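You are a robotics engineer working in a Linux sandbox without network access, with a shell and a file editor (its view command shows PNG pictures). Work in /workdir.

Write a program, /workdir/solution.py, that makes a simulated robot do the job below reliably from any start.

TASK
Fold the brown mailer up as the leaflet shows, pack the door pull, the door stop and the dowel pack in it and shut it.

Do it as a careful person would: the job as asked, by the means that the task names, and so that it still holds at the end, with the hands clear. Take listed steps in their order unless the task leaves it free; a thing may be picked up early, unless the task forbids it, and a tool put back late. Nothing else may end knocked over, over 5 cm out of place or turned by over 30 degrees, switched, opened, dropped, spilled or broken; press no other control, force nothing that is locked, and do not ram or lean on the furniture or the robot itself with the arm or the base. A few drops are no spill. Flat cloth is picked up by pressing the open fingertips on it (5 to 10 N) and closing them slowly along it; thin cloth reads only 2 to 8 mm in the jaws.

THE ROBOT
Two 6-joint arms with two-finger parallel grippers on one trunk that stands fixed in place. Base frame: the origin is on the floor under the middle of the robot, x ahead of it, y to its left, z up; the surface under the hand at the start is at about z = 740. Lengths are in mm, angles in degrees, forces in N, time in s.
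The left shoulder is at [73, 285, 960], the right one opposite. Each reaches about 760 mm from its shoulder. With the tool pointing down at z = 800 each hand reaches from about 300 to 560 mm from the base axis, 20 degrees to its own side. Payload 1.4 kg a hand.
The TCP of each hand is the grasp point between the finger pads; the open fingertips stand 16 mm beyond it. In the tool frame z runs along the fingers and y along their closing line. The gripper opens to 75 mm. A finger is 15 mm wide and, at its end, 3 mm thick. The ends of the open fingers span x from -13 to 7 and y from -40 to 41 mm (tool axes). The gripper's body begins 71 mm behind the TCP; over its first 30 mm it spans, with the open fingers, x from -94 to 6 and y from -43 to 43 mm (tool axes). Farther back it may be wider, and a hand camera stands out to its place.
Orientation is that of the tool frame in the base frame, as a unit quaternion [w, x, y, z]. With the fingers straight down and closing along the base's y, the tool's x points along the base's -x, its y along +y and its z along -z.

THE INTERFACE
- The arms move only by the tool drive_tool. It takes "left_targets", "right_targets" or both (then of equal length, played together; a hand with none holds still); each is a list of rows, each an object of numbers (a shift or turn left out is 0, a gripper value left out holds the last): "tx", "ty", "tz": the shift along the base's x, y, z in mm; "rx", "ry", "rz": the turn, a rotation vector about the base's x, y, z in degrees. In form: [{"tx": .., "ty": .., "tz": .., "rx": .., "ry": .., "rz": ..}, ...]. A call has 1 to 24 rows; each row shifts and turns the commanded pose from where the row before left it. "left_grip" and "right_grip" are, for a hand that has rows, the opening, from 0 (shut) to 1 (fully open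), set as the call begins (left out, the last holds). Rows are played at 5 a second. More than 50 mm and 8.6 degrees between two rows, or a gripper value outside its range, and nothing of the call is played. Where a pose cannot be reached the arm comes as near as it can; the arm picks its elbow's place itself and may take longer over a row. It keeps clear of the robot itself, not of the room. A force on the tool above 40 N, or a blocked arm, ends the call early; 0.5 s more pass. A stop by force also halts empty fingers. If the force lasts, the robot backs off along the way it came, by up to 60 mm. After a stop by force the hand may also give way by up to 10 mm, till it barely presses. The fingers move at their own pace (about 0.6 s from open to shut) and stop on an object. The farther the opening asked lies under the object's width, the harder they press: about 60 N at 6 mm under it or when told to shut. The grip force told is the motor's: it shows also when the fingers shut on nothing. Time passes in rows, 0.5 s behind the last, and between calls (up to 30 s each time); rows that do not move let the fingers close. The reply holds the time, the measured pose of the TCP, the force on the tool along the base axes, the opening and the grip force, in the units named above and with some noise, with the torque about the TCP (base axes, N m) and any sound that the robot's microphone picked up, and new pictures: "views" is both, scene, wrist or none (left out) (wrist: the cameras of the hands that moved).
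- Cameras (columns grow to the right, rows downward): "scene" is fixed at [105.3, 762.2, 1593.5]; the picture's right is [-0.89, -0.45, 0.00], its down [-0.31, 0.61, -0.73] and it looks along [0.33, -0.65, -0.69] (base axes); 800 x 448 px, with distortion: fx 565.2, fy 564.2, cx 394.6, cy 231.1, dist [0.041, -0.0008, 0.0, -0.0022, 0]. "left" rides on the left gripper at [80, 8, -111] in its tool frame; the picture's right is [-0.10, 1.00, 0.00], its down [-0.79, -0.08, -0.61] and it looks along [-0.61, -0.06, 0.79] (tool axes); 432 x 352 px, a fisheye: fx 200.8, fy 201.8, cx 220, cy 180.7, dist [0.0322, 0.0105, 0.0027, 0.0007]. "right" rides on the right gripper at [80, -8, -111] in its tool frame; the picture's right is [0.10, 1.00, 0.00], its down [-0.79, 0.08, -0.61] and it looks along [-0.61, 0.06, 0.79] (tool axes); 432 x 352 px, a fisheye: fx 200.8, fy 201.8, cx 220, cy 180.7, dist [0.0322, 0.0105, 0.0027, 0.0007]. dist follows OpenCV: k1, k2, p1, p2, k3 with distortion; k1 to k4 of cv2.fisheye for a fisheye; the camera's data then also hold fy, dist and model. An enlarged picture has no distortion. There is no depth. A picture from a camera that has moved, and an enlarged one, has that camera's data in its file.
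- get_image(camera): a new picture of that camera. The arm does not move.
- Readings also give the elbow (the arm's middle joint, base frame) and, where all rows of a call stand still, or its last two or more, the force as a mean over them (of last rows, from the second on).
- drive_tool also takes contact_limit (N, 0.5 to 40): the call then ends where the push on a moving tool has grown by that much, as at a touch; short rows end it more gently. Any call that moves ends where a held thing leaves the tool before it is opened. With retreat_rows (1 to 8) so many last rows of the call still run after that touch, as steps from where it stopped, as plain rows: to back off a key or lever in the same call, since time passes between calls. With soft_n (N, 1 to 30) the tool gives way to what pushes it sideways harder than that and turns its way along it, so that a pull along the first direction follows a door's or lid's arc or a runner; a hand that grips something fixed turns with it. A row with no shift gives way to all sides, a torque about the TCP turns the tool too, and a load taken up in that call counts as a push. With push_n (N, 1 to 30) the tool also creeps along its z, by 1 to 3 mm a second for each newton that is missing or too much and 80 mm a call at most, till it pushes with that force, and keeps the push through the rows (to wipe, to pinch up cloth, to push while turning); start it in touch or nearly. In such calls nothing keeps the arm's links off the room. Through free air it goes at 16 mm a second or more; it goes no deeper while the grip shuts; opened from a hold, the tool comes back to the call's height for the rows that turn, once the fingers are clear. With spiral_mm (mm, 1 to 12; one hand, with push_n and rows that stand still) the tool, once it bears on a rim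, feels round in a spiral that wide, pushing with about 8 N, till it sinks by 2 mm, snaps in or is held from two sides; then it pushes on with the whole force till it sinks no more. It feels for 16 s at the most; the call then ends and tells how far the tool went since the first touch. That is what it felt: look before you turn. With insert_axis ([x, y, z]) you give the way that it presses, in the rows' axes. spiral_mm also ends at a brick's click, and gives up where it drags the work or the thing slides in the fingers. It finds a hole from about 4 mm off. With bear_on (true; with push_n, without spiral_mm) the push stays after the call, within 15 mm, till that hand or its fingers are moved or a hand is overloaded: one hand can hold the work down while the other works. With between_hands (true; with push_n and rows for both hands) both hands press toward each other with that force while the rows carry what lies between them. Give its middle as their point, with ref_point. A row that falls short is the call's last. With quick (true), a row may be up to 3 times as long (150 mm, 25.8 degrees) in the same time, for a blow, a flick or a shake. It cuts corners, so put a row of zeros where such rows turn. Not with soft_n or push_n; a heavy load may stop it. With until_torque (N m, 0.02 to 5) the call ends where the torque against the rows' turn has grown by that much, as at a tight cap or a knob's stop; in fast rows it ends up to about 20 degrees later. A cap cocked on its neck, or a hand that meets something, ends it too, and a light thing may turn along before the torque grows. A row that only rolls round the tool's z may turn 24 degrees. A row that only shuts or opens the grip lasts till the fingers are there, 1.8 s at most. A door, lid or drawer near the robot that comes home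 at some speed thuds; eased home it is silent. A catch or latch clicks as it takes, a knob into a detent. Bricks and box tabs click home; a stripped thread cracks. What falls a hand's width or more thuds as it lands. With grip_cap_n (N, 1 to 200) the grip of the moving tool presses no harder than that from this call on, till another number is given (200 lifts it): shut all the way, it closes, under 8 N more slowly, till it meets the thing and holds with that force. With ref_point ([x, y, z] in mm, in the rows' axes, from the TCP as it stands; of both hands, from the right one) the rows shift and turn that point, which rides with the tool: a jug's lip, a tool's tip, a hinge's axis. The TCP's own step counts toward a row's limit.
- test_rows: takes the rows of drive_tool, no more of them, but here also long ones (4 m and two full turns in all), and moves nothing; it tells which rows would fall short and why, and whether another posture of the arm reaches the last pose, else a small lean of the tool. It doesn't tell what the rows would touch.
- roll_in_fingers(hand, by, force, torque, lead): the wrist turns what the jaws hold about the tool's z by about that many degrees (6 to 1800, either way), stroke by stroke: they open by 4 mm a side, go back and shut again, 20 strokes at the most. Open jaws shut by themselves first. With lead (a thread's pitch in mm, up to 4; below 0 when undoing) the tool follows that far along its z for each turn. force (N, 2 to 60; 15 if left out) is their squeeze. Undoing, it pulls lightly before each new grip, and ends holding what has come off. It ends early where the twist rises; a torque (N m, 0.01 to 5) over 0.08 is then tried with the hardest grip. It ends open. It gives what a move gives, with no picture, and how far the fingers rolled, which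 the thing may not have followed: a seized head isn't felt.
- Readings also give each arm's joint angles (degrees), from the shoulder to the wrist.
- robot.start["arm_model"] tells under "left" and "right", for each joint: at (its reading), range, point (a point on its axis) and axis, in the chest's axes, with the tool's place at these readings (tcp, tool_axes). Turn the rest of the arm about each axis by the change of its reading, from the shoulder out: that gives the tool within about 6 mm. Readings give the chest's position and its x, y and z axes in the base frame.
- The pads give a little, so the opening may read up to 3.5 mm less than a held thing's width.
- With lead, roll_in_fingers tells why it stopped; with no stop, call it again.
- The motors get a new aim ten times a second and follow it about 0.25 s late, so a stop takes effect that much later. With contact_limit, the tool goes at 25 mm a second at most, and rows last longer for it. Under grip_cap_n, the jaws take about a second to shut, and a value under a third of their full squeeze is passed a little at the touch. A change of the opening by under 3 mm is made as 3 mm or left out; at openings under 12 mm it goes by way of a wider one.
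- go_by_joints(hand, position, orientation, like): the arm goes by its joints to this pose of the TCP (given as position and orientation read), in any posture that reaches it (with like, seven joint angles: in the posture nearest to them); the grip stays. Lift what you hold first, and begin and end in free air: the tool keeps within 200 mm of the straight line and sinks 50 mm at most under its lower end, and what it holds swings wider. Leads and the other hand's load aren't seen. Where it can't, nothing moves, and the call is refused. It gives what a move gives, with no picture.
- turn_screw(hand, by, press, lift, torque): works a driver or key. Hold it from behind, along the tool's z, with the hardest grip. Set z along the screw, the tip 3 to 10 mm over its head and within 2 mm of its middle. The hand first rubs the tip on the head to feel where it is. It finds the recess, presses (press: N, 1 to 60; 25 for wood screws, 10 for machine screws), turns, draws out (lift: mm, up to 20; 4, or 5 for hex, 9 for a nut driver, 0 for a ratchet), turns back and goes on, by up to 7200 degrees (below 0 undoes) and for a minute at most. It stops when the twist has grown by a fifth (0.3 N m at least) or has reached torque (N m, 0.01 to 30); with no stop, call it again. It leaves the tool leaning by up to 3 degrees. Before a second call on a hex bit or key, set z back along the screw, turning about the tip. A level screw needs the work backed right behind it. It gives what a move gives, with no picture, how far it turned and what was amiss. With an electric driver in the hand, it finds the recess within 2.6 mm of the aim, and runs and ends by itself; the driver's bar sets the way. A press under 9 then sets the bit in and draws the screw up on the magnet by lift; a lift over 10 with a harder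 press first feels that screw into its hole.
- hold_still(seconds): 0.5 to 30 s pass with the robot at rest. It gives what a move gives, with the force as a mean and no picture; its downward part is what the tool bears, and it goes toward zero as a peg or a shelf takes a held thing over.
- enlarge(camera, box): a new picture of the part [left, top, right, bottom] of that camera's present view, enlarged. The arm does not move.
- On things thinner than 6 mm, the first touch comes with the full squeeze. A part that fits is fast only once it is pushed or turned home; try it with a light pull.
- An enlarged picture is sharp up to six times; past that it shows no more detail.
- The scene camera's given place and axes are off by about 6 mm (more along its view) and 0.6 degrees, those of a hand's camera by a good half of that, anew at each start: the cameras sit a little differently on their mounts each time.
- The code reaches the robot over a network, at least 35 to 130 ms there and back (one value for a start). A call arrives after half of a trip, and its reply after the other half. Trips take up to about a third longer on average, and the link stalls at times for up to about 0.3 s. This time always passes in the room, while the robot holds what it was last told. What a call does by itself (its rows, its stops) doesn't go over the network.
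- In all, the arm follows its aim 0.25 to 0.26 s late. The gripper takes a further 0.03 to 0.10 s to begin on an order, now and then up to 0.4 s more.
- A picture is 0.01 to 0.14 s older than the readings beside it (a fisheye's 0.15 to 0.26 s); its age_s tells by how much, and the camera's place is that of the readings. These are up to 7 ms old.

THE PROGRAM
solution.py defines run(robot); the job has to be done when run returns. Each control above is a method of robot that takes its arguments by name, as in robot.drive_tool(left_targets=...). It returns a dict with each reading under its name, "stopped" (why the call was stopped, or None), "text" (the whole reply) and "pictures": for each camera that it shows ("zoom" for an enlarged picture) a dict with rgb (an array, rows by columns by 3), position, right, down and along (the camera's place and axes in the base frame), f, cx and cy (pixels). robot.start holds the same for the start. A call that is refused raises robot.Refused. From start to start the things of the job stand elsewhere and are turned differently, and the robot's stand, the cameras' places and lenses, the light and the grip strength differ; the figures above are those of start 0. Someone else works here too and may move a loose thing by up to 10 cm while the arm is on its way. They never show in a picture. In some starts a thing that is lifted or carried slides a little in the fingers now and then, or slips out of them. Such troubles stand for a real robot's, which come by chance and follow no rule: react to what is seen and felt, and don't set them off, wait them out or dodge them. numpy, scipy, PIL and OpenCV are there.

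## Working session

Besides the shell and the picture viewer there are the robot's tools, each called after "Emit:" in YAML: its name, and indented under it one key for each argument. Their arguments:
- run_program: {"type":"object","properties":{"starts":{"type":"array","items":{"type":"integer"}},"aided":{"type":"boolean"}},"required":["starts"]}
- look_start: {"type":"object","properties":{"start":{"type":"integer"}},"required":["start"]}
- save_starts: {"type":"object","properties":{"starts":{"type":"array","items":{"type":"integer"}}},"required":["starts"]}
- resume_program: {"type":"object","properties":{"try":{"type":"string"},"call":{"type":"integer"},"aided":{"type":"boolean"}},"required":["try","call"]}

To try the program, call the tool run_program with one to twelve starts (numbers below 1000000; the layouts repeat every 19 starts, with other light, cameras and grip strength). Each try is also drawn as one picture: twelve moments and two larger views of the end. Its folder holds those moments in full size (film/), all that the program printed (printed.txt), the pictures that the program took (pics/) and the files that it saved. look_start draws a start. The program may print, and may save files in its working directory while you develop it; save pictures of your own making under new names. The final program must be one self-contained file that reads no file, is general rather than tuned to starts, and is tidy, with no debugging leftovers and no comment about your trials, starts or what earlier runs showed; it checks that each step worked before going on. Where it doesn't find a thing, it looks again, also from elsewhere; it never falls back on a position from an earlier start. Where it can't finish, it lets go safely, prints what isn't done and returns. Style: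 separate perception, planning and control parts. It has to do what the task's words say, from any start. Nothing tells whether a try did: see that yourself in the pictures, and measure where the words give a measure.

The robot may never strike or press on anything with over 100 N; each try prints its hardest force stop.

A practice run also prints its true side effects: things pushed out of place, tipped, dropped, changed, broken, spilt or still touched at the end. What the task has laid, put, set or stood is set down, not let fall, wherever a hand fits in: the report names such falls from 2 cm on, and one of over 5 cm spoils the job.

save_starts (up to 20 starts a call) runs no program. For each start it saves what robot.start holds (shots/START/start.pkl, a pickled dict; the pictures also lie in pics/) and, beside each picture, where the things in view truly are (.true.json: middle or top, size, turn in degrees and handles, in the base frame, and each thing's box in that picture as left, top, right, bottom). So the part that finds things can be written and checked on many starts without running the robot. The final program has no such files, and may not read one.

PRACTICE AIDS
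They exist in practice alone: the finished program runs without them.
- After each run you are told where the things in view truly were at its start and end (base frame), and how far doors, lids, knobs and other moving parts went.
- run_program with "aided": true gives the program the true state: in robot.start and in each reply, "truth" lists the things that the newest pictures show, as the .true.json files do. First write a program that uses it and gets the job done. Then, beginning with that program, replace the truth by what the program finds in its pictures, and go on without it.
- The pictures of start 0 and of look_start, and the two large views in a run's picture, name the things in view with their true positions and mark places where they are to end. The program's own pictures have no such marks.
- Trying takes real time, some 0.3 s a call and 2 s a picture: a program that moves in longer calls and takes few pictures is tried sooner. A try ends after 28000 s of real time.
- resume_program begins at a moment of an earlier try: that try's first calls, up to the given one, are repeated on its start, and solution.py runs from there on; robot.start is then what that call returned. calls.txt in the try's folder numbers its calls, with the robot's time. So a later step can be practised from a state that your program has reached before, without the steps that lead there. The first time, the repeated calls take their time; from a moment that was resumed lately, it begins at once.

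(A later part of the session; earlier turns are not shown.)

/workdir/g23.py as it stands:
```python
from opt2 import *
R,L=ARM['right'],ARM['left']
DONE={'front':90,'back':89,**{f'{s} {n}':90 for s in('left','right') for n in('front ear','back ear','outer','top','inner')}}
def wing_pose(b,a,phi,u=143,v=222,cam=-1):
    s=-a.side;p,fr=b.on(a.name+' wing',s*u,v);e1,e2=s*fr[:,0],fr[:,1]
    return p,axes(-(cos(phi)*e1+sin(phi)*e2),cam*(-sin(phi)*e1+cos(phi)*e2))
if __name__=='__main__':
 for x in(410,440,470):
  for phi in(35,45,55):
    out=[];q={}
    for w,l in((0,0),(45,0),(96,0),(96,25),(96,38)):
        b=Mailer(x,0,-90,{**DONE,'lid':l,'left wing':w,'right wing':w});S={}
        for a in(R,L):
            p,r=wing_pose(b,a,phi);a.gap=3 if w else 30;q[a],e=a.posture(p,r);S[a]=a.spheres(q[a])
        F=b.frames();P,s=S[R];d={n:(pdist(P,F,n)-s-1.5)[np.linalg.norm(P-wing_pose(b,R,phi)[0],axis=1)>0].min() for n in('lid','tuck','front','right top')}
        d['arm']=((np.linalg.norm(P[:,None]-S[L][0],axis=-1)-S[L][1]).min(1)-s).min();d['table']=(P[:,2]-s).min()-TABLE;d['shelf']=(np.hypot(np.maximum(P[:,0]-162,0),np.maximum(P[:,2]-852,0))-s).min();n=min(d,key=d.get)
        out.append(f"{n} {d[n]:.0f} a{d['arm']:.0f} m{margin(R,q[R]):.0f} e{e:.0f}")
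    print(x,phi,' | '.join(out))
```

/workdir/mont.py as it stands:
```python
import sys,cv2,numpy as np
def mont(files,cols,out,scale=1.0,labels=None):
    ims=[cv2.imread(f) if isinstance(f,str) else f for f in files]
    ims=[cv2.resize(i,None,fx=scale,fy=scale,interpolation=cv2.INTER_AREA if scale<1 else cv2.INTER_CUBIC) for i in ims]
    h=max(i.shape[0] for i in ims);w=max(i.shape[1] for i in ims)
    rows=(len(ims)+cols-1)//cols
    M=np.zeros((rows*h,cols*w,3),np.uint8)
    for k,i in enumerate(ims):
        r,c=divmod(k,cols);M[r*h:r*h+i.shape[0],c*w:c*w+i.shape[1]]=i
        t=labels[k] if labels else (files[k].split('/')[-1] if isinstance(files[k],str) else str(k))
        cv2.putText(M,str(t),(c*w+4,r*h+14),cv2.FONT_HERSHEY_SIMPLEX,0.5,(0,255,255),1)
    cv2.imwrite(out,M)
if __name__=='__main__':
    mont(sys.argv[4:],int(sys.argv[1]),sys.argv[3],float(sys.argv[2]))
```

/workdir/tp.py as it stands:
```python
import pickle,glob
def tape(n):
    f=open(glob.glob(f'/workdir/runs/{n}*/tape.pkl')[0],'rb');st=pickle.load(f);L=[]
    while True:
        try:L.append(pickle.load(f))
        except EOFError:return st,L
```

```bash
cd /workdir; cat steps.py devx.py y1.py y2.py y3.py y4.py y5.py; cat base.py
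```

```text
from base import *
U, V = np.array([1.0, 0, 0]), np.array([0, 1.0, 0])


def hand(azimuth, dip, roll=0):
    return leaning(azimuth, 90 - dip, roll)


def blend(keys, at):
    """Tool axes between keys of (parameter, tool axes)."""
    rotations = Rotation.from_matrix([key[1] for key in keys])
    return Slerp([key[0] for key in keys], rotations)(np.clip(at, keys[0][0], keys[-1][0])).as_matrix()


class Folder(Bench):
    def pinch(self, arm, spot, outward, camera, peak, skew=0, shut=0.86):
        box = self.box

        def tool(a):
            return box.rot @ axes((outward * sin(a) - UP * cos(a)) * cos(skew) - camera * sin(skew), camera)
        place = box.point(spot)
        arm.use()
        arm.open(JAW)
        self.travel(arm, place + box.rot @ outward * JAW / 2 + 70 * UP, tool(-5))
        self.go()
        arm.use(-box.rot @ outward, JAW)
        arm.line(place + 12 * UP, speed=70)
        self.settle(arm)
        self.show(arm, 'over')
        arm.line(place, speed=20)
        arm.line(force=-22 * UP, rows=4)
        self.go(still=1)
        self.show(arm, 'pressed')
        arm.open(shut * JAW)
        self.go(still=5, grip_cap_n=14)
        self.show(arm, 'closed')
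        arm.use(-box.rot @ outward)
        arm.line(place, tool(peak), spin=20)
        self.go(still=1)
        self.show(arm, 'tilted')
        self.look(arm.name)
        arm.open(JAW)
        self.go(still=2)
        arm.line(force=NO_FORCE, rows=3)
        arm.line(place + 30 * UP)
        arm.line(place + 110 * UP, tool(10), spin=45)
        self.go(still=1)

    def hold(self, arm, spot, rot, gap=0, force=18, height=50):
        place = self.box.point(spot)
        arm.use()
        arm.open(gap)
        self.travel(arm, place + height * UP, self.box.rot @ rot)
        arm.line(place + 12 * UP, speed=70)
        arm.line(place, speed=20)
        arm.line(force=-force * UP, rows=4)
        self.go()

    def let_go(self, arm, height=130):
        arm.line(force=NO_FORCE, rows=3)
        arm.line(arm.planned()[0] + height * UP)
        self.go()

    def sweep(self, arm, name, path, hands, start, end, pressing=True, holder=None):
        """Queue a push that turns a panel."""
        for angle in np.linspace(start, end, 1 + int(abs(end - start) / (5 if pressing else 8)))[1:]:
            place, rot, force = self.pushing(name, path, hands, angle)
            arm.line(place, rot, force * (1 if pressing else 0.3))
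            while holder and len(holder.queue) < len(arm.queue):
                holder.brace(-arm.force, place)

    def pushing(self, name, path, hands, angle):
        """Path rows are (angle, u, v, offset, force, give of the parent panel)."""
        path = np.array(path, float)
        u, v, off, force, give = (np.interp(angle, path[:, 0], column) for column in path.T[1:])
        parent = PANELS[name]['parent']
        place, panel = self.box.folded({name: angle, parent: self.box.folds.get(parent, 0) + give}).on(name, u, v, off)
        return place, self.box.rot @ blend(hands, angle), force * panel[:, 2]
from base import *
np.set_printoptions(precision=1,suppress=True,linewidth=200)
def say(*a):
    with open('dbg.txt','a') as f: print(*[round(float(x),1) if isinstance(x,float) else np.array(x) if isinstance(x,list) and x and isinstance(x[0],float) else x for x in a],file=f)
def pname(n): return n.replace('brown mailer ','').replace(' wall top',' top').replace(' wall','').replace('lid wing','wing').replace('tuck flap','tuck')
def short(n): return n.replace('left ','L').replace('right ','R').replace('front ear','fe').replace('back ear','be')
class DevMix:
    def note(s,r):
        if 'left_position' in r: Rig.note(s,r)
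        for l in r['text'].split('\n'):
            if 'sound' in l or 'click' in l or 'heard' in l: say('   SOUND',l)
        return r
    def n(s): return s.robot.__dict__.get('n',0)
    def show(s,a,tag=''):
        p,R=a.pose();p0,R0=a.planned();say(f'[{s.n()}]',tag,a.name[0],'tip',s.box.local(p),'err',(p-p0)@s.box.rot,to_rotvec(R@R0.T)@s.box.rot,'F',a.load@s.box.rot,'gap',a.gap)
    def tie(s):
        t=[t for t in s.robot.start['truth'] if t['name']=='brown mailer'][0];s.T0=Mailer(*t['centre'][:2],t['yaw']),s.box
    def cal(s,p): return s.T0[1].point(s.T0[0].local(p))
    def truth(s,r,tag='',take=True):
        T=r.get('truth',[]);box=s.box;F={pname(t['name']):t['now'] for t in T if 'now' in t};txt=''
        for t in T:
            if t['name']=='brown mailer':
                p=s.cal(t['centre']);box=Mailer(p[0],p[1],t['yaw']+s.T0[1].yaw-s.T0[0].yaw,box.folds);txt=f"{p[0]:.0f} {p[1]:.0f} z{t['centre'][2]:.0f} yaw {box.yaw:.1f} tilt {t['tilt']}"
        say(f'[{s.n()}]',tag,'TRUTH',txt,' '.join(f"{short(k)}={v:.0f}" for k,v in sorted(F.items()) if abs(v)>.7))
        if take: s.box=box.folded(F)
    def expect(s,**k):s.box=s.box.folded(k)
    def look(s,c='scene',tag='',box=None,take=True):
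        r=s.note(s.robot.get_image(camera=c) if box is None else s.robot.enlarge(camera=c,box=box));s.truth(r,tag,take);return r
class Dev(DevMix,Folder):pass
BACK=[(17,65,272,24,.5,0),(42,65,272,13,1,0),(63,65,189,9,1.2,0),(85,65,150,8,2,0),(110,60,118,7,2.5,0),(142,55,116,4,4,0),(160,55,116,4,4,0)]
BACKH=[(a,axes(f,c)) for a,f,c in[(17,(-.9,-.1,-.42),(0,-1,.1)),(45,(-.9,-.25,-.3),(0,-.7,.7)),(70,(-.8,-.45,-.35),(0,-.9,.45)),(110,(-.5,-.5,-.7),(0,-1,-.1)),(160,(-.2,-.1,-1),(0,-1,0))]]
FRONT=[(22,-45,-122,12,0,0),(70,-45,-120,6,2,0),(142,-45,-117,3,4,0)]
FRONTH=[(24,axes(slope(68,44),U)),(70,axes(slope(64,48),U)),(145,axes(slope(55,56),(1,-.6,0)))]
def dwell(H,s=8):H.note(H.robot.hold_still(seconds=s))
def part1(robot):
    H=Dev(robot);L,R=H.arms
    H.calibrate();H.tie();H.look('scene',take=False)
    H.pinch(R,np.array([50,-64,3]),-V,U,60);H.look('right')
    H.pinch(R,np.array([118,62.5,3]),V,U,60,shut=.72);H.look("right",take=False)
    H.box=b=H.box.folded({'back':18,'front':50})
    R.use();R.open(0);p,r,f=H.pushing('back',BACK,BACKH,17);H.travel(R,p+120*UP+b.rot@U*70,r);H.go(grip_cap_n=200)
    H.hold(L,(-8,-32,3),hand(108,45,100),height=130,force=14);H.show(L);H.look('right');b=H.box
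    p,r,f=H.pushing('back',BACK,BACKH,17);R.line(p+b.rot@U*70);R.line(p,speed=60)
    for a,c in((17,92),(92,127)):H.sweep(R,'back',BACK,BACKH,a,c);H.go(still=1);H.show(R,c);H.look('right',take=False)
    L.line(force=NO_FORCE,rows=3);p,r=L.planned();L.line(p+b.rot@[10,-45,55],speed=80);H.go();H.box=b.folded({'back':128,'front':30});p,r,f=H.pushing('front',FRONT,FRONTH,22);H.travel(L,p+b.rot@[-40,-110,50],r);H.go();H.show(R);H.look('left',take=False)
    for a,F in((135,3),(143,7),(150,14),(158,22)):
        p,r,f=H.pushing('back',BACK,BACKH,a);R.line(p,r,F*unit(unit(f)-2*UP),rows=3)
    H.go(still=1);H.show(R);H.look('left',take=False);dwell(H,7);H.show(R);H.look('left',take=False)
    R.line(*H.pushing('back',BACK,BACKH,140),rows=4)
    H.sweep(R,'back',BACK[-3:],BACKH,140,70,False);R.line(R.planned()[0]+b.rot@[120,40,60],force=NO_FORCE);H.go();H.expect(back=90);H.look('right');H.look('left')
    p,r,f=H.pushing('front',FRONT,FRONTH,22);H.travel(L,p+H.box.rot@[-15,-35,0],r);H.go()
    R.use();R.open(0);H.travel(R,H.box.point((55,-5,70)),H.box.rot@hand(165,76,-15));R.line(H.box.point((38,26,15)),speed=70);R.line(H.box.point((38,26,3)),speed=20);R.line(force=-15*UP,rows=4);H.go();H.show(R);H.look('right')
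    p,r,f=H.pushing('front',FRONT,FRONTH,22);L.line(p,speed=50)
    H.sweep(L,'front',FRONT,FRONTH,22,149);H.go(still=1);H.show(L)
    dwell(H,7);H.look('left',take=False)
    H.sweep(L,'front',FRONT,FRONTH,149,70,False);L.line(L.planned()[0]+H.box.rot@[-20,-30,70],force=NO_FORCE);H.go();H.expect(front=83);H.look('left');R.line(force=NO_FORCE,rows=3);R.line(H.box.point((45,10,40)));R.line(H.box.point((70,-25,105)));H.go();H.look('right')
    return H
EAR=lambda s,m:[(a,m*u,s*v,o,f,g) for a,u,v,o,f,g in[(-45,150,102,6,0,0),(0,150,102,6,0,0),(50,148,104,6,.8,3),(90,141,108,6,1.2,2),(145,154,92,3,2,0)]]
FEH=[(-30,hand(135,52,-10)),(60,hand(162,41,0)),(143,hand(175,43,35))]
BEH=[(-30,hand(200,30,36)),(60,hand(145,41,50)),(143,hand(115,50,30))]
def mirror(arm,rot):
    return np.diag([-arm.side,1,1])@rot@np.diag([1,-arm.side,1])
def at(H,arm,u,v,z):return H.box.point((-arm.side*u,v,z))
def way(H,arm,d):return H.box.rot@(np.array(d,float)*[-arm.side,1,1])
def wall_pose(b,arm,u=55,lean=25,depth=25):
    s=arm.side;p,fr=b.on('front',-s*u,-137+depth);z=fr[:,1]*cos(lean)+s*fr[:,0]*sin(lean)
    return p,axes(z,-s*fr[:,0])
def grasp_wall(H,arm,angle=None):
    p,r=wall_pose(H.box,arm);arm.use();arm.open(40);H.travel(arm,p-55*r[:,2],r);arm.line(p,speed=60);H.go(still=1)
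    arm.open(0);H.go(still=5,grip_cap_n=30);H.show(arm)
    if angle:
        H.box=H.box.folded({'front':angle});arm.line(*wall_pose(H.box,arm),rows=3)
def release_wall(H,arm):
    arm.line(force=NO_FORCE,rows=2);H.go();arm.open(40);H.go(still=2);p,r=arm.planned();arm.line(p-60*r[:,2]);H.go()
def carry(H,arm,goal):
    box=H.box;spin=wrap(goal.yaw-box.yaw);count=1+int(max(abs(spin)/2.5,np.linalg.norm(goal.origin-box.origin)/8))
    for f in (1-cos(np.linspace(0,180,count+3)[1:]))/2:
        H.box=Mailer(*(box.origin+f*(goal.origin-box.origin))[:2],box.yaw+f*spin,box.folds);arm.line(*wall_pose(H.box,arm),force=NO_FORCE)
    H.settle(arm);arm.line(force=-4*UP,rows=2);H.go();H.show(arm)
def spot(arm,x,y,yaw):return Mailer(x,-arm.side*y,-90-arm.side*(yaw+90))
def pinch(H,arm,edge,outward,camera,peak,skew=0,shut=.86,slack=7):
    box=H.box;tool=lambda a:box.rot@axes((outward*sin(a)-UP*cos(a))*cos(skew)-camera*sin(skew),camera);out=box.rot@outward
    edge=box.point([*edge,0]);arm.use();arm.open(JAW);H.travel(arm,edge-out*30+70*UP,tool(-9));H.go()
    arm.use(out,JAW);arm.line(edge+slack*out+10*UP,speed=70);H.settle(arm);H.show(arm,'over')
    arm.line(edge+slack*out-UP,speed=20);arm.line(force=-3*UP,rows=2);H.go(still=1);H.show(arm,'landed')
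    arm.line(edge-3*out-UP,force=-3*UP-3*out,speed=15);H.go(still=1);H.show(arm,'slid')
    edge=edge+out*((arm.pose()[0]-edge)@out);place=edge-JAW*out+3*UP
    arm.use(-out,JAW);arm.line(place-2*UP,tool(-5),NO_FORCE,rows=3);arm.line(force=-19*UP,rows=4);H.go(still=1);H.show(arm,'pressed')
    arm.open(shut*JAW);H.go(still=5,grip_cap_n=14);H.show(arm,'closed');arm.use(-out);arm.line(place-2*UP,tool(peak),spin=20);H.go(still=15);H.show(arm,'tilted');H.look(arm.name,take=False)
    arm.open(JAW);H.go(still=2);arm.line(force=NO_FORCE,rows=3);arm.line(place+30*UP);arm.line(place+110*UP,tool(10),spin=45);H.go(still=1)
def ear(H,arm,wall,peak=140):
    name=f'{arm.name} {wall} ear';P=EAR(1 if wall=='back' else -1,-arm.side);K=[(a,mirror(arm,r)) for a,r in(BEH if wall=='back' else FEH)];a0=min(H.box.folds.get(name,0),0)-20
    arm.use();arm.open(0);p,r,f=H.pushing(name,P,K,a0);H.travel(arm,p-35*r[:,2],r);arm.line(p,speed=60);H.go(grip_cap_n=200)
    for a,b in((a0,90),(90,peak)):H.sweep(arm,name,P,K,a,b);H.go(still=1);H.show(arm,b);H.look(arm.name,take=False)
    dwell(H,6)
    H.sweep(arm,name,[P[2],P[-1]],K,peak,70,False);arm.line(arm.planned()[0]+way(H,arm,[50,0,60]),force=NO_FORCE);H.go();H.expect(**{name:85});H.look(arm.name)
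def part2(robot):
    H=part1(robot);L,R=H.arms
    H.rest(R);grasp_wall(H,L);carry(H,L,Mailer(420,0,-90));release_wall(H,L);H.look('left')
    for a in(L,R):
        pinch(H,a,(-a.side*259.7,0),-a.side*U,-V,53,skew=25);H.expect(**{a.name+' inner':25});H.look(a.name)
        if a is L:H.rest(L)
    for a in(L,R):
        o=H.other(a);grasp_wall(H,o,87);carry(H,o,spot(a,440,20,-88));H.look(a.name)
        ear(H,a,'front');carry(H,o,spot(a,425,0,-106));H.look(a.name);ear(H,a,'back');carry(H,o,spot(a,425,0,-90));H.look(a.name)
        if a is L:release_wall(H,R);H.travel(R,at(H,R,250,-40,130),H.box.rot@hand(170,60,45));H.go();H.look('right')
    return H
def run(robot):part2(robot)
def upright(H,arm):
    name=arm.name+' back ear';b=H.box;w0,e0=b.folds['back'],b.folds[name]
    def pose(f):
        p,fr=b.folded({'back':w0+f*(88-w0),name:e0+min(1,2*f)*(88-e0)}).on(name,-arm.side*148,64+44);n=fr[:,2];dip=np.interp(w0+f*(88-w0),[57,91],[66,48])
        d=b.rot@slope(90,dip);d=unit(d-n*(d@n));x=np.cross(n,d)
        return p,axes(d,x*np.sign(x@b.rot@(-V*sin(dip)-UP*cos(dip)))),(b.rot@V*-1-5*UP)*min(1,2*f)
    arm.use();arm.open(28);p,r,_=pose(0);H.travel(arm,p-50*r[:,2],r);arm.line(p,speed=60);H.go(still=1)
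    arm.open(0);H.go(still=5,grip_cap_n=10)
    for f in np.linspace(0,1,8)[1:]:arm.line(*pose(f))
    H.go(still=2);H.show(arm);H.look(arm.name,take=False);arm.line(force=NO_FORCE,rows=3);H.go();arm.open(28);H.go(still=2);p,r=arm.planned();arm.line(p-60*r[:,2]);H.go();H.expect(back=85);H.look(arm.name)
def rtool(b,arm,dip,skew=20):return b.rot@mirror(arm,axes((-U*cos(dip)-UP*sin(dip))*cos(skew)+V*sin(skew),-V))
def roll(H,R,v=-15):
    b=H.box;R.use();R.open(0);H.travel(R,at(H,R,285,v,30),rtool(b,R,30));H.go(grip_cap_n=200)
    for u,z,dip,gap,look in[(238,7,30,None,0),(205,55,30,None,0),(191,79,30,55,0),(149,102,30,None,0),(135,106,30,44,0),(122,104,30,None,0),(104,103,35,None,1),(90,95,50,None,0),(80,84,70,None,0),(76,66,85,None,0),(78,50,90,None,1)]:
        if gap is not None:
            H.go();R.open(gap);H.go(still=3);R.use(way(H,R,UP-U),gap)
        R.line(at(H,R,u,v,z),rtool(b,R,dip),speed=50,spin=25)
        if look:H.go(still=2);H.show(R);H.look(R.name,take=False)
    for gap,z in((30,40),(9,30)):
        R.use(way(H,R,U),gap);R.open(gap*(gap>10));R.line(at(H,R,111,v,z),rows=3);H.go(still=5,grip_cap_n=200);H.show(R);H.look(R.name,take=False)
    o=H.other(R);release_wall(H,o);H.rest(o)
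    R.open(0);H.go(still=2,grip_cap_n=10)
    for t in np.linspace(0,35,8)[1:]:
        p0,r0=R.planned();R.use(way(H,R,-U),50*sin(t)+9*cos(t)-3*sin(t));R.line(at(H,R,100,v,30),rtool(b,R,90+t),-6*UP,spin=25,speed=200)
    H.go(still=2);H.show(R);H.look(R.name,take=False)
    for F in(14,22,30):
        R.line(force=-F*UP,rows=3);H.go(still=3);H.show(R);H.look(R.name,take=False)
    R.line(force=NO_FORCE,rows=4);H.go()
    R.open(55);H.go(still=4);H.show(R);H.look(R.name,take=False)
def part3(robot):
    H=part2(robot);L,R=H.arms
    if H.box.folds['back']<85:upright(H,R)
    roll(H,R)
    return H
def run(robot):part3(robot)
BEH=[(-30,hand(207,28,89)),(55,hand(182,35,100)),(143,hand(138,35,101))]
EARS={'back':[(-45,152,84,6,0,0),(-10,151,84,6,0,0),(40,151,84,6,.9,0),(90,150,84,6,1.2,0),(145,153,84,3,1.8,0)],'front':[(-45,151,-100,6,0,0),(-10,151,-100,6,0,0),(40,151,-100,6,.9,0),(90,150,-100,6,1.2,0),(145,154,-94,3,1.8,0)]}
def ear(H,arm,wall,peak=142):
    o=H.other(arm);name=f'{arm.name} {wall} ear';P=np.array(EARS[wall])*[1,-arm.side,1,1,1,1];K=[(a,mirror(arm,r)) for a,r in(BEH if wall=='back' else FEH)];a0=min(H.box.folds.get(name,0),0)-14
    arm.use();arm.open(0);p,r,f=H.pushing(name,P,K,a0);H.travel(arm,p-35*r[:,2],r);arm.line(p,speed=60);o.line(force=-9*UP,rows=3);o.brace();H.go(grip_cap_n=200)
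    for a,b in((a0,45),(45,90),(90,peak)):H.sweep(arm,name,P,K,a,b,holder=o);H.go(still=1);H.show(arm,b);H.look(arm.name,take=False)
    dwell(H,6)
    H.sweep(arm,name,[P[2],P[-1]],K,peak,70,False,o);arm.line(arm.planned()[0]+way(H,arm,[50,0,60]),force=NO_FORCE);o.brace();H.go();H.expect(**{name:85});H.look(arm.name)
def tipped(H,arm,angle):
    p,r=wall_pose(H.box,arm);edge=H.box.point((-arm.side*108,0,0));R=turn(H.box.rot@V,-arm.side*angle)
    return edge+R@(p-edge),R@r
def roll2(H,R,v=-15):
    o=H.other(R);b=H.box;R.use();R.open(0);H.travel(R,at(H,R,290,v,25),rtool(b,R,30));H.go(grip_cap_n=200)
    o.line(*tipped(H,o,5),2*UP,rows=5);R.line(at(H,R,280,v,8),speed=40);H.go(still=2);H.show(o);H.look(R.name,take=False)
    R.line(at(H,R,238,v,7),speed=50);H.go();H.show(R);H.look(R.name,take=False)
    o.line(*tipped(H,o,0),NO_FORCE,rows=5);o.line(force=-9*UP,rows=2);o.brace()
    for u,z,dip,gap,look in[(205,55,30,None,1),(191,79,30,55,0),(149,102,30,None,0),(135,106,30,44,0),(122,104,30,None,0),(104,103,35,None,1)]:
        if gap is not None:
            H.go();R.open(gap);H.go(still=3);R.use(way(H,R,UP-U),gap)
        R.line(at(H,R,u,v,z),rtool(b,R,dip),speed=50,spin=25)
        if look:H.go(still=2);H.show(R);H.look(R.name,take=False)
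    for u,z,dip,fu,fz,look in[(90,95,50,-1,-1,0),(80,84,70,0,-2,0),(74,66,85,.5,-2.5,1),(72,48,95,1.5,-2,0),(76,30,102,2,-1.5,1),(84,16,107,2.5,-1,1)]:
        R.line(at(H,R,u,v,z),rtool(b,R,dip),way(H,R,(fu,0,fz)),speed=50,spin=25)
        if look:H.go(still=2);H.show(R);H.look(R.name,take=False)
    def st(tag):H.show(R,tag);H.look(R.name,take=False)
    R.use(way(H,R,-U),27);R.open(0);R.line(at(H,R,100,v,17),force=-2*UP,rows=4);H.go(still=6,grip_cap_n=10);st('cap10')
    R.open(0);H.go(still=6,grip_cap_n=20);st('cap20')
    R.open(0);H.go(still=6,grip_cap_n=4);st('cap4')
    R.line(force=-8*UP,rows=3);H.go(still=4);st('down')
    R.line(force=NO_FORCE,rows=3);R.open(44);H.go(still=4);st('open')
def run(robot):
    H=part1(robot);L,R=H.arms
    H.rest(R);grasp_wall(H,L);carry(H,L,Mailer(420,0,-90))
    a,o=R,L;H.expect(front=85);carry(H,o,spot(a,425,0,-106));H.look(a.name)
    ear(H,a,'back');carry(H,o,spot(a,440,20,-88));H.look(a.name);ear(H,a,'front')
    if H.box.folds['back']<85:upright(H,R)
    roll2(H,R)
    press(H,R)
    return H
def press(H,R,v=-5):
    b=H.box;R.use();R.line(at(H,R,105,v-25,105),rtool(b,R,85),speed=80);H.go();o=H.other(R);release_wall(H,o);H.rest(o);R.open(0)
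    rot=b.rot@mirror(R,axes(slope(90,70),U));H.travel(R,at(H,R,103,v,100),rot);H.settle(R);H.show(R);H.look(R.name,take=False)
    R.line(at(H,R,103,v,76),speed=20);H.go()
    for F in(5,10,18,26,32):
        R.line(force=-F*UP,rows=3);H.go(still=4);H.show(R,F);H.look(R.name,take=False)
    R.line(force=NO_FORCE,rows=4);R.line(at(H,R,103,v,130));H.go(still=2);H.look(R.name,take=False)
def roll3(H,R,v=-15):
    o=H.other(R);b=H.box;R.use();R.open(0);H.travel(R,at(H,R,290,v,25),rtool(b,R,30));H.go()
    def st(tag):H.show(R,tag);H.look(R.name,take=False)
    o.line(*tipped(H,o,5),2*UP,rows=5);R.line(at(H,R,280,v,8),speed=40);H.go(still=2);st('tipped')
    R.line(at(H,R,238,v,7),speed=50);H.go()
    o.line(*tipped(H,o,0),NO_FORCE,rows=5);o.line(force=-9*UP,rows=2);o.brace()
    for u,z,dip,gap,fu,fz,look in[(205,55,30,None,0,0,0),(191,79,30,55,0,0,0),(149,102,30,None,-.5,.5,0),(135,106,30,44,-.6,.3,0),(122,104,30,None,-.8,0,0),(104,103,35,None,-1,0,1),(90,95,50,None,-1,-1,0),(80,84,70,None,0,-2,0),(74,66,85,None,.5,-2.5,0),(72,48,95,None,1.5,-2,0),(76,30,102,None,2,-1.5,0),(84,16,107,None,2.5,-1,1)]:
        if gap is not None:
            H.go();R.open(gap);H.go(still=3);R.use(way(H,R,UP-U),gap)
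        R.line(at(H,R,u,v,z),rtool(b,R,dip),way(H,R,(fu,0,fz)),speed=50,spin=25)
        if look:H.go(still=2);st(u)
    R.use(way(H,R,-U),24);R.open(0);R.line(at(H,R,100,v,17),force=-2*UP,rows=4);H.go(still=7,grip_cap_n=20);st('cap20')
    R.line(force=-10*UP,rows=3);H.go(still=3);st('down')
    R.open(0);H.go(still=5,grip_cap_n=4);st('cap4')
    R.line(force=NO_FORCE,rows=3);R.open(44);H.go(still=3);st('open')
    R.use();R.line(at(H,R,105,v-15,105),rtool(b,R,85),speed=80);H.go();release_wall(H,o);H.rest(o);R.open(0);H.look(R.name)
    rot=b.rot@mirror(R,axes(slope(90,70),U));H.travel(R,at(H,R,104,-5,95),rot);H.settle(R)
    R.line(at(H,R,104,-5,76),speed=20);R.line(force=-17*UP,rows=5);H.go(still=3);st('pressed')
    R.line(force=NO_FORCE,rows=3);R.line(at(H,R,104,-15,130));H.go(still=1);H.look(R.name)
_r4=run
def part5(robot):
    H=_r4(robot);L,R=H.arms
    H.look('right');a,o=L,R
    grasp_wall(H,o);carry(H,o,spot(a,425,0,-106));H.look(o.name)
    ear(H,a,'back');carry(H,o,spot(a,440,20,-88));H.look(a.name);ear(H,a,'front')
    roll3(H,L)
    return H
def run(robot):part5(robot)
from sight import *


def viewpoints(arm, camera, target, count):
    """Varied hand poses from which the camera faces the target."""
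    spread = np.random.default_rng(1)
    poses = []
    for _ in range(600):
        azimuth = heading(target - arm.chain.points[0])
        rot = from_rotvec([*spread.uniform(-32, 32, 2), 0]) @ leaning(azimuth, 8, spread.uniform(-95, 95))
        gaze = rot @ unit([-0.35, 0, 1])
        place = target + [*spread.uniform(-40, 40, 2), 0] - gaze * spread.uniform(240, 380)
        place = place - rot @ (camera.nominal[0] - arm.point)
        if not (290 < place[0] < 490 and -70 < place[1] * arm.side < 300 and place[2] > TABLE + 100):
            continue
        q, miss = arm.posture(place, rot)
        if miss < 0.5 and np.abs(q[:, None] - arm.chain.range).min() > 8:
            poses.append((q[5], place, rot))
        if len(poses) == count:
            break
    return [pose[1:] for pose in sorted(poses, key=lambda pose: pose[0])]


class Bench(Rig):
    """The robot with its cameras, and what it knows of the mailer."""

    def __init__(self, robot):
        super().__init__(robot)
        self.cameras = {arm: HandCamera(arm, robot.start) for arm in self.arms}
        self.box = None

    def obstacles(self):
        return np.zeros((1, 3)) if self.box is None else self.box.cloud()

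    def shoot(self, arm):
        self.reply = self.robot.get_image(camera=arm.name)
        return self.cameras[arm].view(self.reply['pictures'][arm.name])

    def rest(self, *arms):
        for arm in arms:
            arm.use()
            self.travel(arm, *rest_pose(arm))
        self.go()

    def calibrate(self):
        found = []
        for arm in self.arms:
            view = self.cameras[arm].view(self.robot.start['pictures'][arm.name])
            blank = search_blank(view)
            found.append((register(view, blank)[1], blank))
        blank = max(found, key=lambda item: item[0])[1]
        self.rest(*self.arms)
        sightings = []
        for arm in self.arms:
            camera, lags = self.cameras[arm], []
            target = 0.5 * blank.point([0, 50, 0]) + 0.5 * np.array([400, 90 * arm.side, TABLE])
            for pose in viewpoints(arm, camera, target, 10):
                self.travel(arm, *pose)
                self.go(still=2)
                view, fitting = sight_blank(self.shoot(arm), blank)
                lags.append(arm.wanted - arm.q)
                if fitting > 100:
                    sightings.append((camera, arm.q, view))
            arm.bias = arm.bias + 0.7 * np.mean(lags, 0)
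            self.rest(arm)
        self.box, misfit = calibrate(sightings, blank)
        say('calibrated', len(sightings), round(misfit, 2), [self.box.x, self.box.y, self.box.yaw], *[np.r_[a.stated.at - a.chain.at, self.cameras[a].mount] for a in self.arms])

    def find_flat(self, arm):
        view = self.shoot(arm)
        seen, fitting = sight_blank(view, self.box)
        rot = view.rot @ seen.rot.T
        place = view.place + rot @ (self.box.origin - seen.place)
        self.box = Mailer(place[0], place[1], heading(rot @ self.box.rot[:, 0]), self.box.folds)
        say('flat', fitting, place, self.box.yaw)

    def drag(self, arm, handle, goal, closing):
        """Slide the mailer to a goal with both open fingertips pressed on a spot of it."""
        box = self.box
        spin = wrap(goal.yaw - box.yaw)
        start = box.point(handle)
        rot = leaning(closing - spin / 2)
        arm.use()
        arm.open(JAW)
        self.travel(arm, start + 70 * UP, rot)
        self.go()
        arm.line(start + 10 * UP, speed=70)
        arm.line(start, speed=20)
        arm.line(force=-12 * UP, rows=3)
        self.go()
        self.show(arm)
        count = 1 + int(max(abs(spin) / 4, np.linalg.norm(goal.origin - box.origin) / 12))
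        for f in np.arange(1, count + 1) / count:
            place = start + f * (goal.point(handle) - start)
            arm.line(place, turn(UP, f * spin) @ rot, force=-12 * UP + 6.5 * unit(goal.point(handle) - start + 1e-3))
        self.go()
        self.show(arm)
        arm.line(force=NO_FORCE, rows=3)
        arm.line(goal.point(handle) + 150 * UP)
        self.go(still=1)
        self.box = goal
```

```bash
cd /workdir; ls runs/074_start13/pics | tail -32; cat pv.py; python3 pv.py 074 3 1.0 296 298 299 301 302 305 307 308 314
```

```text
358_left.json
358_left.png
360_right.json
360_right.png
361_left.json
361_left.png
363_right.json
363_right.png
364_left.json
364_left.png
366_right.json
366_right.png
367_left.json
367_left.png
370_right.json
370_right.png
371_left.json
371_left.png
373_right.json
373_right.png
375_left.json
375_left.png
376_scene.json
376_scene.png
379_right.json
379_right.png
381_right.json
381_right.png
383_right.json
383_right.png
385_right.json
385_right.png
"montage of the pictures of given calls: python3 pv.py RUN cols scale call..."
import sys,cv2
from tp import tape
from mont import mont
st,L=tape(sys.argv[1]);ims=[];lab=[]
for n in sys.argv[4:]:
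    for k,p in L[int(n)-1][2]['pictures'].items():ims.append(p['rgb'][...,::-1].copy());lab.append(f'{n} {k}')
mont(ims,int(sys.argv[2]),'tmp/m.png',float(sys.argv[3]),lab)
```

View /workdir/tmp/m.png

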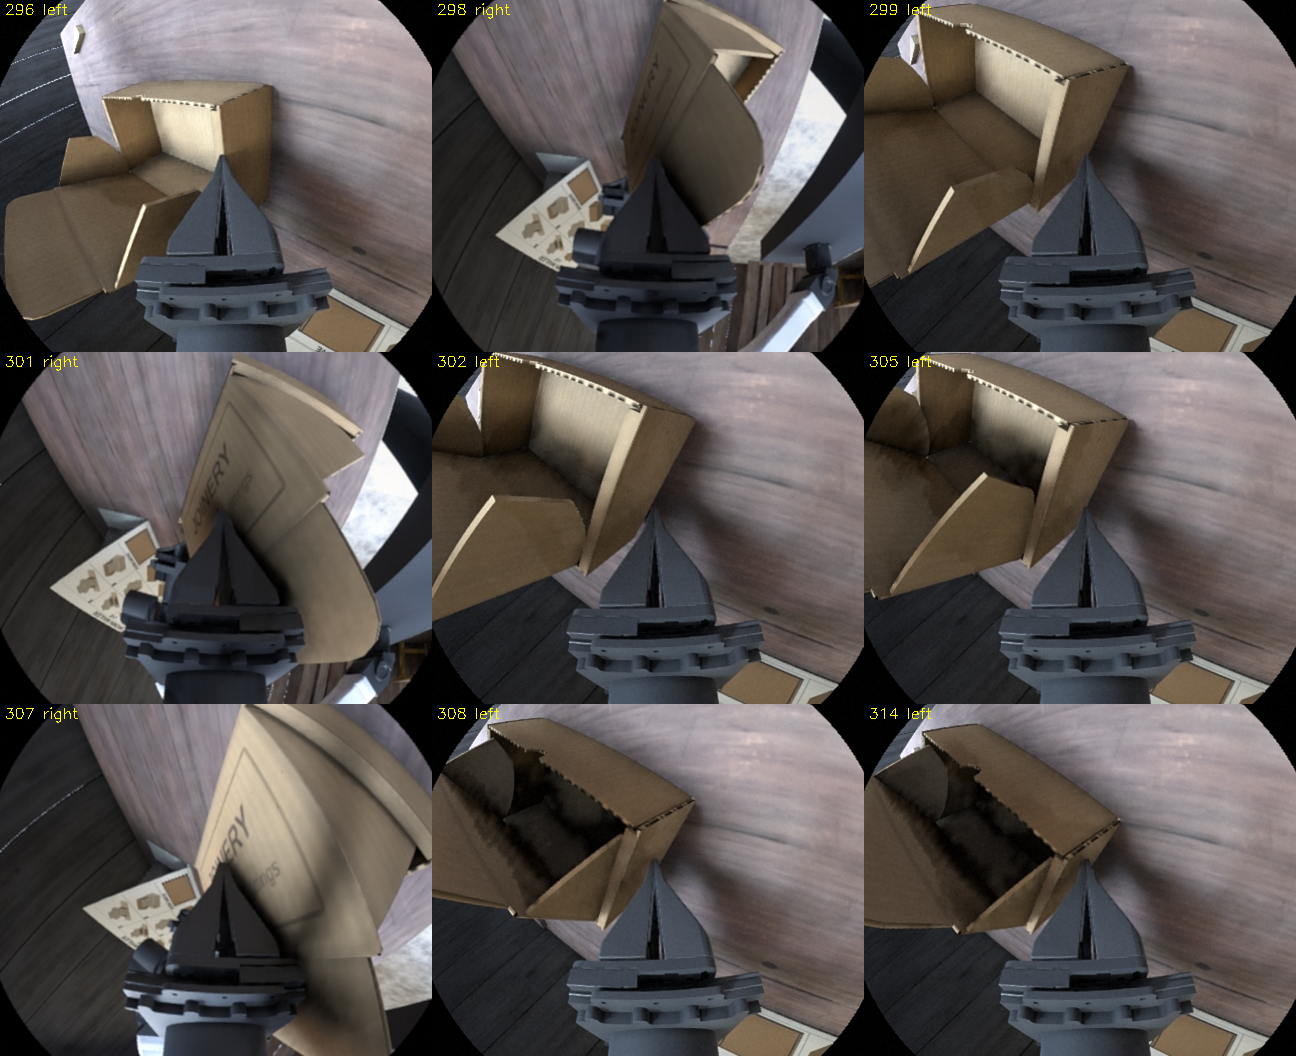

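```bash
cd /workdir
cat opt2.py; cat g27.py; cat dry.py; cat tape.py
```

```text
"dev: hand-key optimiser with exact panel distances"
from opt import *
EDG={n:(p['outline'],np.roll(p['outline'],-1,0)-p['outline']) for n,p in PANELS.items()}
def pdist(P,fr,name):
    R,t=fr[name];L=(P-t)@R;a,d=EDG[name];X=L[:,None,:2]-a
    D=np.linalg.norm(X-np.clip((X*d).sum(-1)/(d*d).sum(-1),0,1)[...,None]*d,axis=-1).min(1)
    return np.hypot(np.where(inside(a,L[:,:2]),0,D),L[:,2])
def slack(a,q,F,gap,why=False):
    "F: dict(T=tree,fr=frames,names=exact panels,o=other spheres)"
    a.gap=gap;P,r=a.spheres(q);p,R=a.pose(q);h=np.linalg.norm(P-p,axis=1);k=h>14;P,r,h=P[k],r[k],h[k];need=np.minimum(.2*h,15)
    D={'things':F['T'].query(P)[0]-r-1.5-need,'table':P[:,2]-TABLE-r-.6*need,'shelf':np.hypot(np.maximum(P[:,0]-162,0),np.maximum(P[:,2]-852,0))-r-15}
    for n in F['names']:D[n]=pdist(P,F['fr'],n)-r-1.5-need+(np.clip(38-h,0,20) if n==F['names'][0] and 'n' in F else 0)
    if F.get('o') is not None:D['arm']=(np.linalg.norm(P[:,None]-F['o'][0],axis=-1)-F['o'][1]).min(1)-r-35
    n=min(D,key=lambda n:D[n].min())
    return (D[n].min(),n,round(h[D[n].argmin()])) if why else D[n].min()
def frame(at,p,b,names,o=None,skip=()):
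    return dict(at=at,p=p,rot=b.rot,fr=b.frames(),names=names,T=tree(b,list(names)+list(skip)),o=o)
def score2(a,frames,keys,gap=0,cap=10,verbose=False):
    S=[]
    for FF in frames:
        q=None
        for F in FF:
            R=F['rot']@blend(keys,F['at']);q,e=a.posture(F['p'],R) if q is None else a.chain.solve(F['p']-R@a.point,R,q,steps=12)
            c=slack(a,q,F,gap,True);S.append(min(c[0],margin(a,q)-10-e,cap,60*(R[:,2]@F['n']+.15) if 'n' in F else 99))
            if verbose:print('  ',round(F['at']),q,'slack',round(c[0]),*c[1:],'miss',round(e,1),'marg',round(margin(a,q)))
    S=np.array(S);K=np.array(keys)[:,1:]
    return S.min()+.5*S.mean()-.01*np.abs(np.diff(K,axis=0)).sum()
def tune2(a,frames,keys,gap=0,n=200,step=16,seed=0,cap=10):
    g=np.random.default_rng(seed);K=np.array(keys,float);s=score2(a,frames,K,gap,cap)
    for i in range(n):
        N=K.copy();d=g.normal(size=(len(K),3))*step*(.15**(i/n))*[1,.6,1.5]
        N[:,1:]+=d*(g.random((len(K),1))<.5) if i%3 else d[0]
        t=score2(a,frames,N,gap,cap)
        if t>s:s,K=t,N
    return round(s,1),np.round(K).astype(int).tolist()
def wall_holder(b,s=1,u=55,lean=25):
    a=ARM['left' if s>0 else 'right'];p,fr=b.on('front',-s*u,-112);r=axes(fr[:,1]*cos(lean)+s*fr[:,0]*sin(lean),-s*fr[:,0]);a.gap=3;pt=a.point;a.point=np.array([0,0,16.]);q,e=a.posture(p,r);a.point=pt
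    return a.spheres(q)
from g25 import *
for u,v in((143,222),(147,218)):
 for phi in(48,54,60):
    out=[]
    for x,w,l in((440,0,0),(480,96,0),(500,94,50),(520,94,52),(455,87,32)):
        b=Mailer(x,0,-90,{**DONE,'lid':l,'left wing':w,'right wing':w})
        o=clear(L,*wing_pose(b,L,phi,u,v),b,22,['lid'])[1]
        out.append(clear(R,*wing_pose(b,R,phi,u,v),b,22 if l==32 else 3,['lid','tuck','front','right top'],o)[0])
    print(u,phi,' | '.join(out))
b0=Mailer(455,0,-90,{**DONE,'left wing':89,'right wing':89})
L.gap=0;rot=b0.rot@axes(slope(0,50),-V);q,e=L.posture(b0.point((-104,-25,76)),rot);o=L.spheres(q)
FF=[]
for l,a,r in((17,0,56),(28,0,56),(42,8,56),(52,20,58),(52,60,58),(52,100,58),(54,113,40),(69,110,40)):
    b=b0.folded({'lid':l,'tuck':a});p,fr=b.on('tuck',10,261.4+r,4);F=frame(l+a,p,b,['tuck','front','lid','right wing'],o);F['n']=fr[:,2];FF.append(F)
for k in([(17,185,50,-57),(60,140,65,-57),(110,124,55,-59),(180,110,41,-66)],[(17,185,40,0),(60,150,60,0),(110,124,55,-30),(180,110,41,-60)]):
    s,K=tune2(R,[FF],k,n=220,cap=12);print(s,K);score2(R,[FF],K,verbose=True)
"dry run of solution.py: after the tape, a robot that is always where it is wanted"
import sys,os,pickle,traceback,numpy as np
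os.chdir('/workdir/tmp');open('dbg.txt','w').close()
g={};exec(compile(open('/workdir/solution.py').read(),'/workdir/solution.py','exec'),g)
class Fake:
    class Refused(Exception):pass
    start=pickle.load(open('/workdir/shots/13/start.pkl','rb'));gap={}
    def __getattr__(s,n):
        def f(**k):
            for h in('left','right'):
                if h+'_grip' in k:s.gap[h]=75*k[h+'_grip']
            return {'stopped':None,'text':'','fake':True,'left_position':0,'pictures':s.start['pictures']}
        return f
old=g['Arm'].read
def read(a,r):
    if not r.get('fake'):return old(a,r)
    a.reading=a.wanted+a.PLAY*a.sense;a.gap=Fake.gap.get(a.name,a.gap)
g['Arm'].read=read;g['DRY']=True
try:g['run'](Fake())
except Exception:print(''.join(traceback.format_exc().splitlines(True)[-9:])[:1200])
os.system('grep -E "IK miss|TRAVEL|NOTE" dbg.txt | cut -c1-170 | head -12')
import pickle as _pk
class Tape:
    "development only: records replies; replays the first calls of an earlier try before going live"
    def __init__(s,robot):
        s.r=robot;s.Refused=robot.Refused;s.old=[];s.n=0;s.f=open('tape.pkl','wb');s.start=robot.start
        if RESUME:
            f=open(f'/workdir/runs/{RESUME[0]}/tape.pkl','rb');s.start=_pk.load(f);s.old=[_pk.load(f) for _ in range(RESUME[1])]
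        _pk.dump(s.start,s.f)
    def __getattr__(s,name):
        def call(**k):
            if s.n<len(s.old):
                n0,k0,r=s.old[s.n]
                if n0!=name: raise RuntimeError(f'tape differs at {s.n+1}: {n0} vs {name}')
            else:
                try:r=dict(getattr(s.r,name)(**k))
                except s.Refused as e:r=str(e)
            s.n+=1;_pk.dump((name,k,r),s.f);s.f.flush()
            if s.n==len(s.old): open('dbg.txt','w').write(f'--- live after call {s.n}\n')
            if isinstance(r,str):raise s.Refused(r)
            return r
        return call
_run=run
def run(robot): _run(Tape(robot))
```

```bash
cd /workdir; cat opt.py; cat g25.py | head -30; nproc; python3 - <<'E'
from tp import tape
st,L=tape('071')
for t in st['truth']:print({k:v for k,v in t.items() if k!='box'})
E
```

```text
"dev: fast clearance + search helpers"
from motion import *
import pickle,functools
np.set_printoptions(precision=1,suppress=True,linewidth=200)
ST=pickle.load(open('/workdir/shots/17/start.pkl','rb'));ARM={h:Arm(h,ST) for h in('left','right')}
U,V=np.array([1.,0,0]),np.array([0,1.,0])
def tree(box,skip=()):
    return cKDTree(np.vstack([SURFACES[n]@r.T+s for n,(r,s) in box.frames().items() if n not in skip]))
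def margin(a,q): return np.minimum(q-a.chain.range[:,0],a.chain.range[:,1]-q).min()
def room(a,q,T,gap=0,other=None,hmin=15):
    a.gap=gap;P,r=a.spheres(q);p,R=a.chain.pose(q);k=(16-(P-p)@R[:,2]>hmin)|(np.linalg.norm(P-p,axis=1)>100);P,r=P[k],r[k]
    d=[(t.query(P)[0]-r-1.5).min() for t in T]+[(P[:,2]-TABLE-r).min()+3,(np.hypot(np.maximum(P[:,0]-162,0),np.maximum(P[:,2]-852,0))-r).min()]
    if other is not None:d.append((np.linalg.norm(P[:,None]-other[0],axis=-1)-other[1]-r[:,None]).min()-25)
    return min(d)
def hand(az,el,roll):
    "roll 0: camera low/behind, +90: camera to the right of the pointing direction"
    return leaning(az,90-el,roll)
def search(f,lo,hi,n=250,m=350,seed=0):
    g=np.random.default_rng(seed);lo,hi=np.array(lo,float),np.array(hi,float);X=[g.uniform(lo,hi) for _ in range(n)];S=sorted([(f(x),tuple(x)) for x in X])[::-1][:3];out=[]
    for s,x in S:
        x=np.array(x)
        for i in range(m//3):
            y=np.clip(x+g.normal(size=len(x))*(hi-lo)*.12*.98**i,lo,hi);t=f(y)
            if t>s:s,x=t,y
        out.append((round(s,1),x))
    return sorted(out,key=lambda o:-o[0])
def blend(keys,at):
    return Slerp([k[0] for k in keys],Rotation.from_matrix([hand(*k[1:]) for k in keys]))(np.clip(at,keys[0][0],keys[-1][0])).as_matrix()
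def held(h,box,spot,o,gap=0):
    a=ARM[h];a.gap=gap;q,e=a.posture(box.point(spot),box.rot@hand(*o))
    if e>1:print('holder miss',e)
    return a.spheres(q)
def score(a,frames,keys,gap=0,cap=25,verbose=False):
    "frames: lists (per layout) of (at,place,box rot,[trees],other)"
    S=[]
    for F in frames:
        q=None
        for at,p,r,T,o,*n in F:
            R=r@blend(keys,at);q,e=a.posture(p,R) if q is None else a.chain.solve(p-R@a.point,R,q,steps=12)
            c=room(a,q,T,gap,o,hmin=28);S.append(min(c,margin(a,q)*1.5-e,cap,*[100*(R[:,2]@m)+5-25*max(0,R[:,0]@-m*-1*0)-40*max(0,-R[:,0]@m) for m in n]))
            if verbose:print('  ',round(at),q,'room',round(c),'miss',round(e,1))
    S=np.array(S);K=np.array(keys)[:,1:]
    return S.min()+.3*S.mean()-.01*np.abs(np.diff(K,axis=0)).sum()
def tune(a,frames,keys,gap=0,n=250,step=14,seed=0,cap=25):
    g=np.random.default_rng(seed);K=np.array(keys,float);s=score(a,frames,K,gap,cap)
    for i in range(n):
        N=K.copy();d=g.normal(size=(len(K),3))*step*.992**i*[1,.6,1.3]
        N[:,1:]+=d*(g.random((len(K),1))<.5) if i%3 else d[0]
        t=score(a,frames,N,gap,cap)
        if t>s:s,K=t,N
    return round(s,1),np.round(K).astype(int).tolist()
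from g23 import *
def tuck_grip(b,a,dl,cam,u=74,r=47):
    s=-a.side;p,fr=b.on('tuck',s*u,261.4+r);e1,e2=s*fr[:,0],fr[:,1]
    return p,axes(-(cos(dl)*e1+sin(dl)*e2),cam*(sin(dl)*e1-cos(dl)*e2))
def clear(a,p,r,b,gap,names,o=None):
    a.gap=gap;q,e=a.posture(p,r);P,s=a.spheres(q);F=b.frames();d={n:(pdist(P,F,n)-s-1.5).min() for n in names}
    d['table']=(P[:,2]-s).min()-TABLE;d['shelf']=(np.hypot(np.maximum(P[:,0]-162,0),np.maximum(P[:,2]-852,0))-s).min();n=min(d,key=d.get)
    return f"{n} {d[n]:.0f} m{margin(a,q):.0f} e{e:.0f}"+('' if o is None else f" a{((np.linalg.norm(P[:,None]-o[0],axis=-1)-o[1]).min(1)-s).min():.0f}"),(P,s)
if __name__=='__main__':
  b0=Mailer(440,0,-90,{**DONE,'left wing':89,'right wing':89,'lid':39})
  ow=clear(L,*wing_pose(b0,L,47),b0,3,['lid'])[1]
  b1=b0.folded({'lid':50,'tuck':70});rot=np.diag([-1,1,1])@hand(122,54,-59)@np.diag([1,-1,1]);of=clear(L,b1.on('tuck',-30,303,3)[0],b1.rot@rot,b1,0,['lid'])[1]
  for cam in(1,-1):
   for dl in(30,45,60):
    print(cam,dl,' | '.join(clear(R,*tuck_grip(b,R,dl,cam),b,g,['lid','right wing','front','right top'],o)[0] for b,g,o in((b0,30,ow),(b0.folded({'lid':50,'tuck':35}),3,None),(b1,25,of),(b0.folded({'lid':50,'tuck':85}),3,None))))
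2
{'name': 'brown mailer', 'centre': [391.0, -43.0, 741.0], 'size': [216.0, 128.0, 3.0], 'yaw': -131.0, 'tilt': 0, 'foot_top_z': [740.0, 743.0]}
{'name': 'door pull', 'centre': [493.0, 400.0, 748.0], 'size': [130.0, 34.0, 16.0], 'yaw': -93.0, 'tilt': 0, 'foot_top_z': [740.0, 756.0]}
{'name': 'brown mailer inside', 'top': [394.0, -46.0, 743.0], 'size': [172.0, 101.0], 'yaw': -131.0}
{'name': 'door stop', 'centre': [296.0, -409.0, 748.0], 'size': [110.0, 30.0, 17.0], 'yaw': -58.0, 'tilt': 0, 'foot_top_z': [740.0, 757.0]}
{'name': 'dowel pack', 'centre': [652.0, -384.0, 748.0], 'size': [80.0, 45.0, 16.0], 'yaw': -60.0, 'tilt': 0, 'foot_top_z': [740.0, 756.0]}
{'name': 'brown mailer front wall', 'centre': [315.0, 23.0, 741.0], 'moves': 'turns', 'axis': [0.66, 0.75, 0.0], 'pivot': [342.0, -1.0, 741.0], 'now': 0.0, 'shut_open': [90.0, 0.0]}
{'name': 'brown mailer right front ear', 'centre': [228.0, -78.0, 741.0], 'handles': [[215.0, -98.0, 741.0]], 'moves': 'turns', 'axis': [-0.75, 0.66, 0.0], 'pivot': [245.0, -55.0, 741.0], 'now': -0.0, 'shut_open': [90.0, 0.0]}
{'name': 'brown mailer right wall top', 'centre': [268.0, -182.0, 741.0], 'moves': 'turns', 'axis': [-0.75, 0.66, 0.0], 'pivot': [271.0, -179.0, 741.0], 'now': 0.0, 'shut_open': [90.0, 0.0]}
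{'name': 'brown mailer right outer wall', 'centre': [295.0, -152.0, 741.0], 'moves': 'turns', 'axis': [-0.75, 0.66, 0.0], 'pivot': [319.0, -124.0, 741.0], 'now': 0.0, 'shut_open': [90.0, 0.0]}
{'name': 'brown mailer right inner wall', 'centre': [242.0, -211.0, 741.0], 'handles': [[224.0, -232.0, 741.0]], 'moves': 'turns', 'axis': [-0.75, 0.66, 0.0], 'pivot': [266.0, -184.0, 741.0], 'now': 0.0, 'shut_open': [90.0, 0.0]}
{'name': 'brown mailer left front ear', 'centre': [405.0, 123.0, 741.0], 'handles': [[423.0, 138.0, 741.0]], 'moves': 'turns', 'axis': [0.75, -0.66, 0.0], 'pivot': [384.0, 103.0, 741.0], 'now': -0.0, 'shut_open': [90.0, 0.0]}
{'name': 'brown mailer right back ear', 'centre': [377.0, -209.0, 741.0], 'handles': [[358.0, -224.0, 741.0]], 'moves': 'turns', 'axis': [-0.75, 0.66, 0.0], 'pivot': [397.0, -189.0, 741.0], 'now': 0.0, 'shut_open': [90.0, 0.0]}
{'name': 'brown mailer left outer wall', 'centre': [486.0, 66.0, 741.0], 'moves': 'turns', 'axis': [0.75, -0.66, 0.0], 'pivot': [462.0, 38.0, 741.0], 'now': 0.0, 'shut_open': [90.0, 0.0]}
{'name': 'brown mailer back wall', 'centre': [466.0, -109.0, 741.0], 'moves': 'turns', 'axis': [-0.66, -0.75, 0.0], 'pivot': [439.0, -85.0, 741.0], 'now': -0.0, 'shut_open': [90.0, 0.0]}
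{'name': 'brown mailer right lid wing', 'centre': [458.0, -268.0, 741.0], 'handles': [[449.0, -298.0, 741.0]], 'moves': 'turns', 'axis': [-0.75, 0.66, 0.0], 'pivot': [475.0, -246.0, 741.0], 'now': 0.0, 'shut_open': [90.0, 0.0]}
{'name': 'brown mailer left wall top', 'centre': [513.0, 96.0, 741.0], 'moves': 'turns', 'axis': [0.75, -0.66, 0.0], 'pivot': [510.0, 93.0, 741.0], 'now': 0.0, 'shut_open': [90.0, 0.0]}
```

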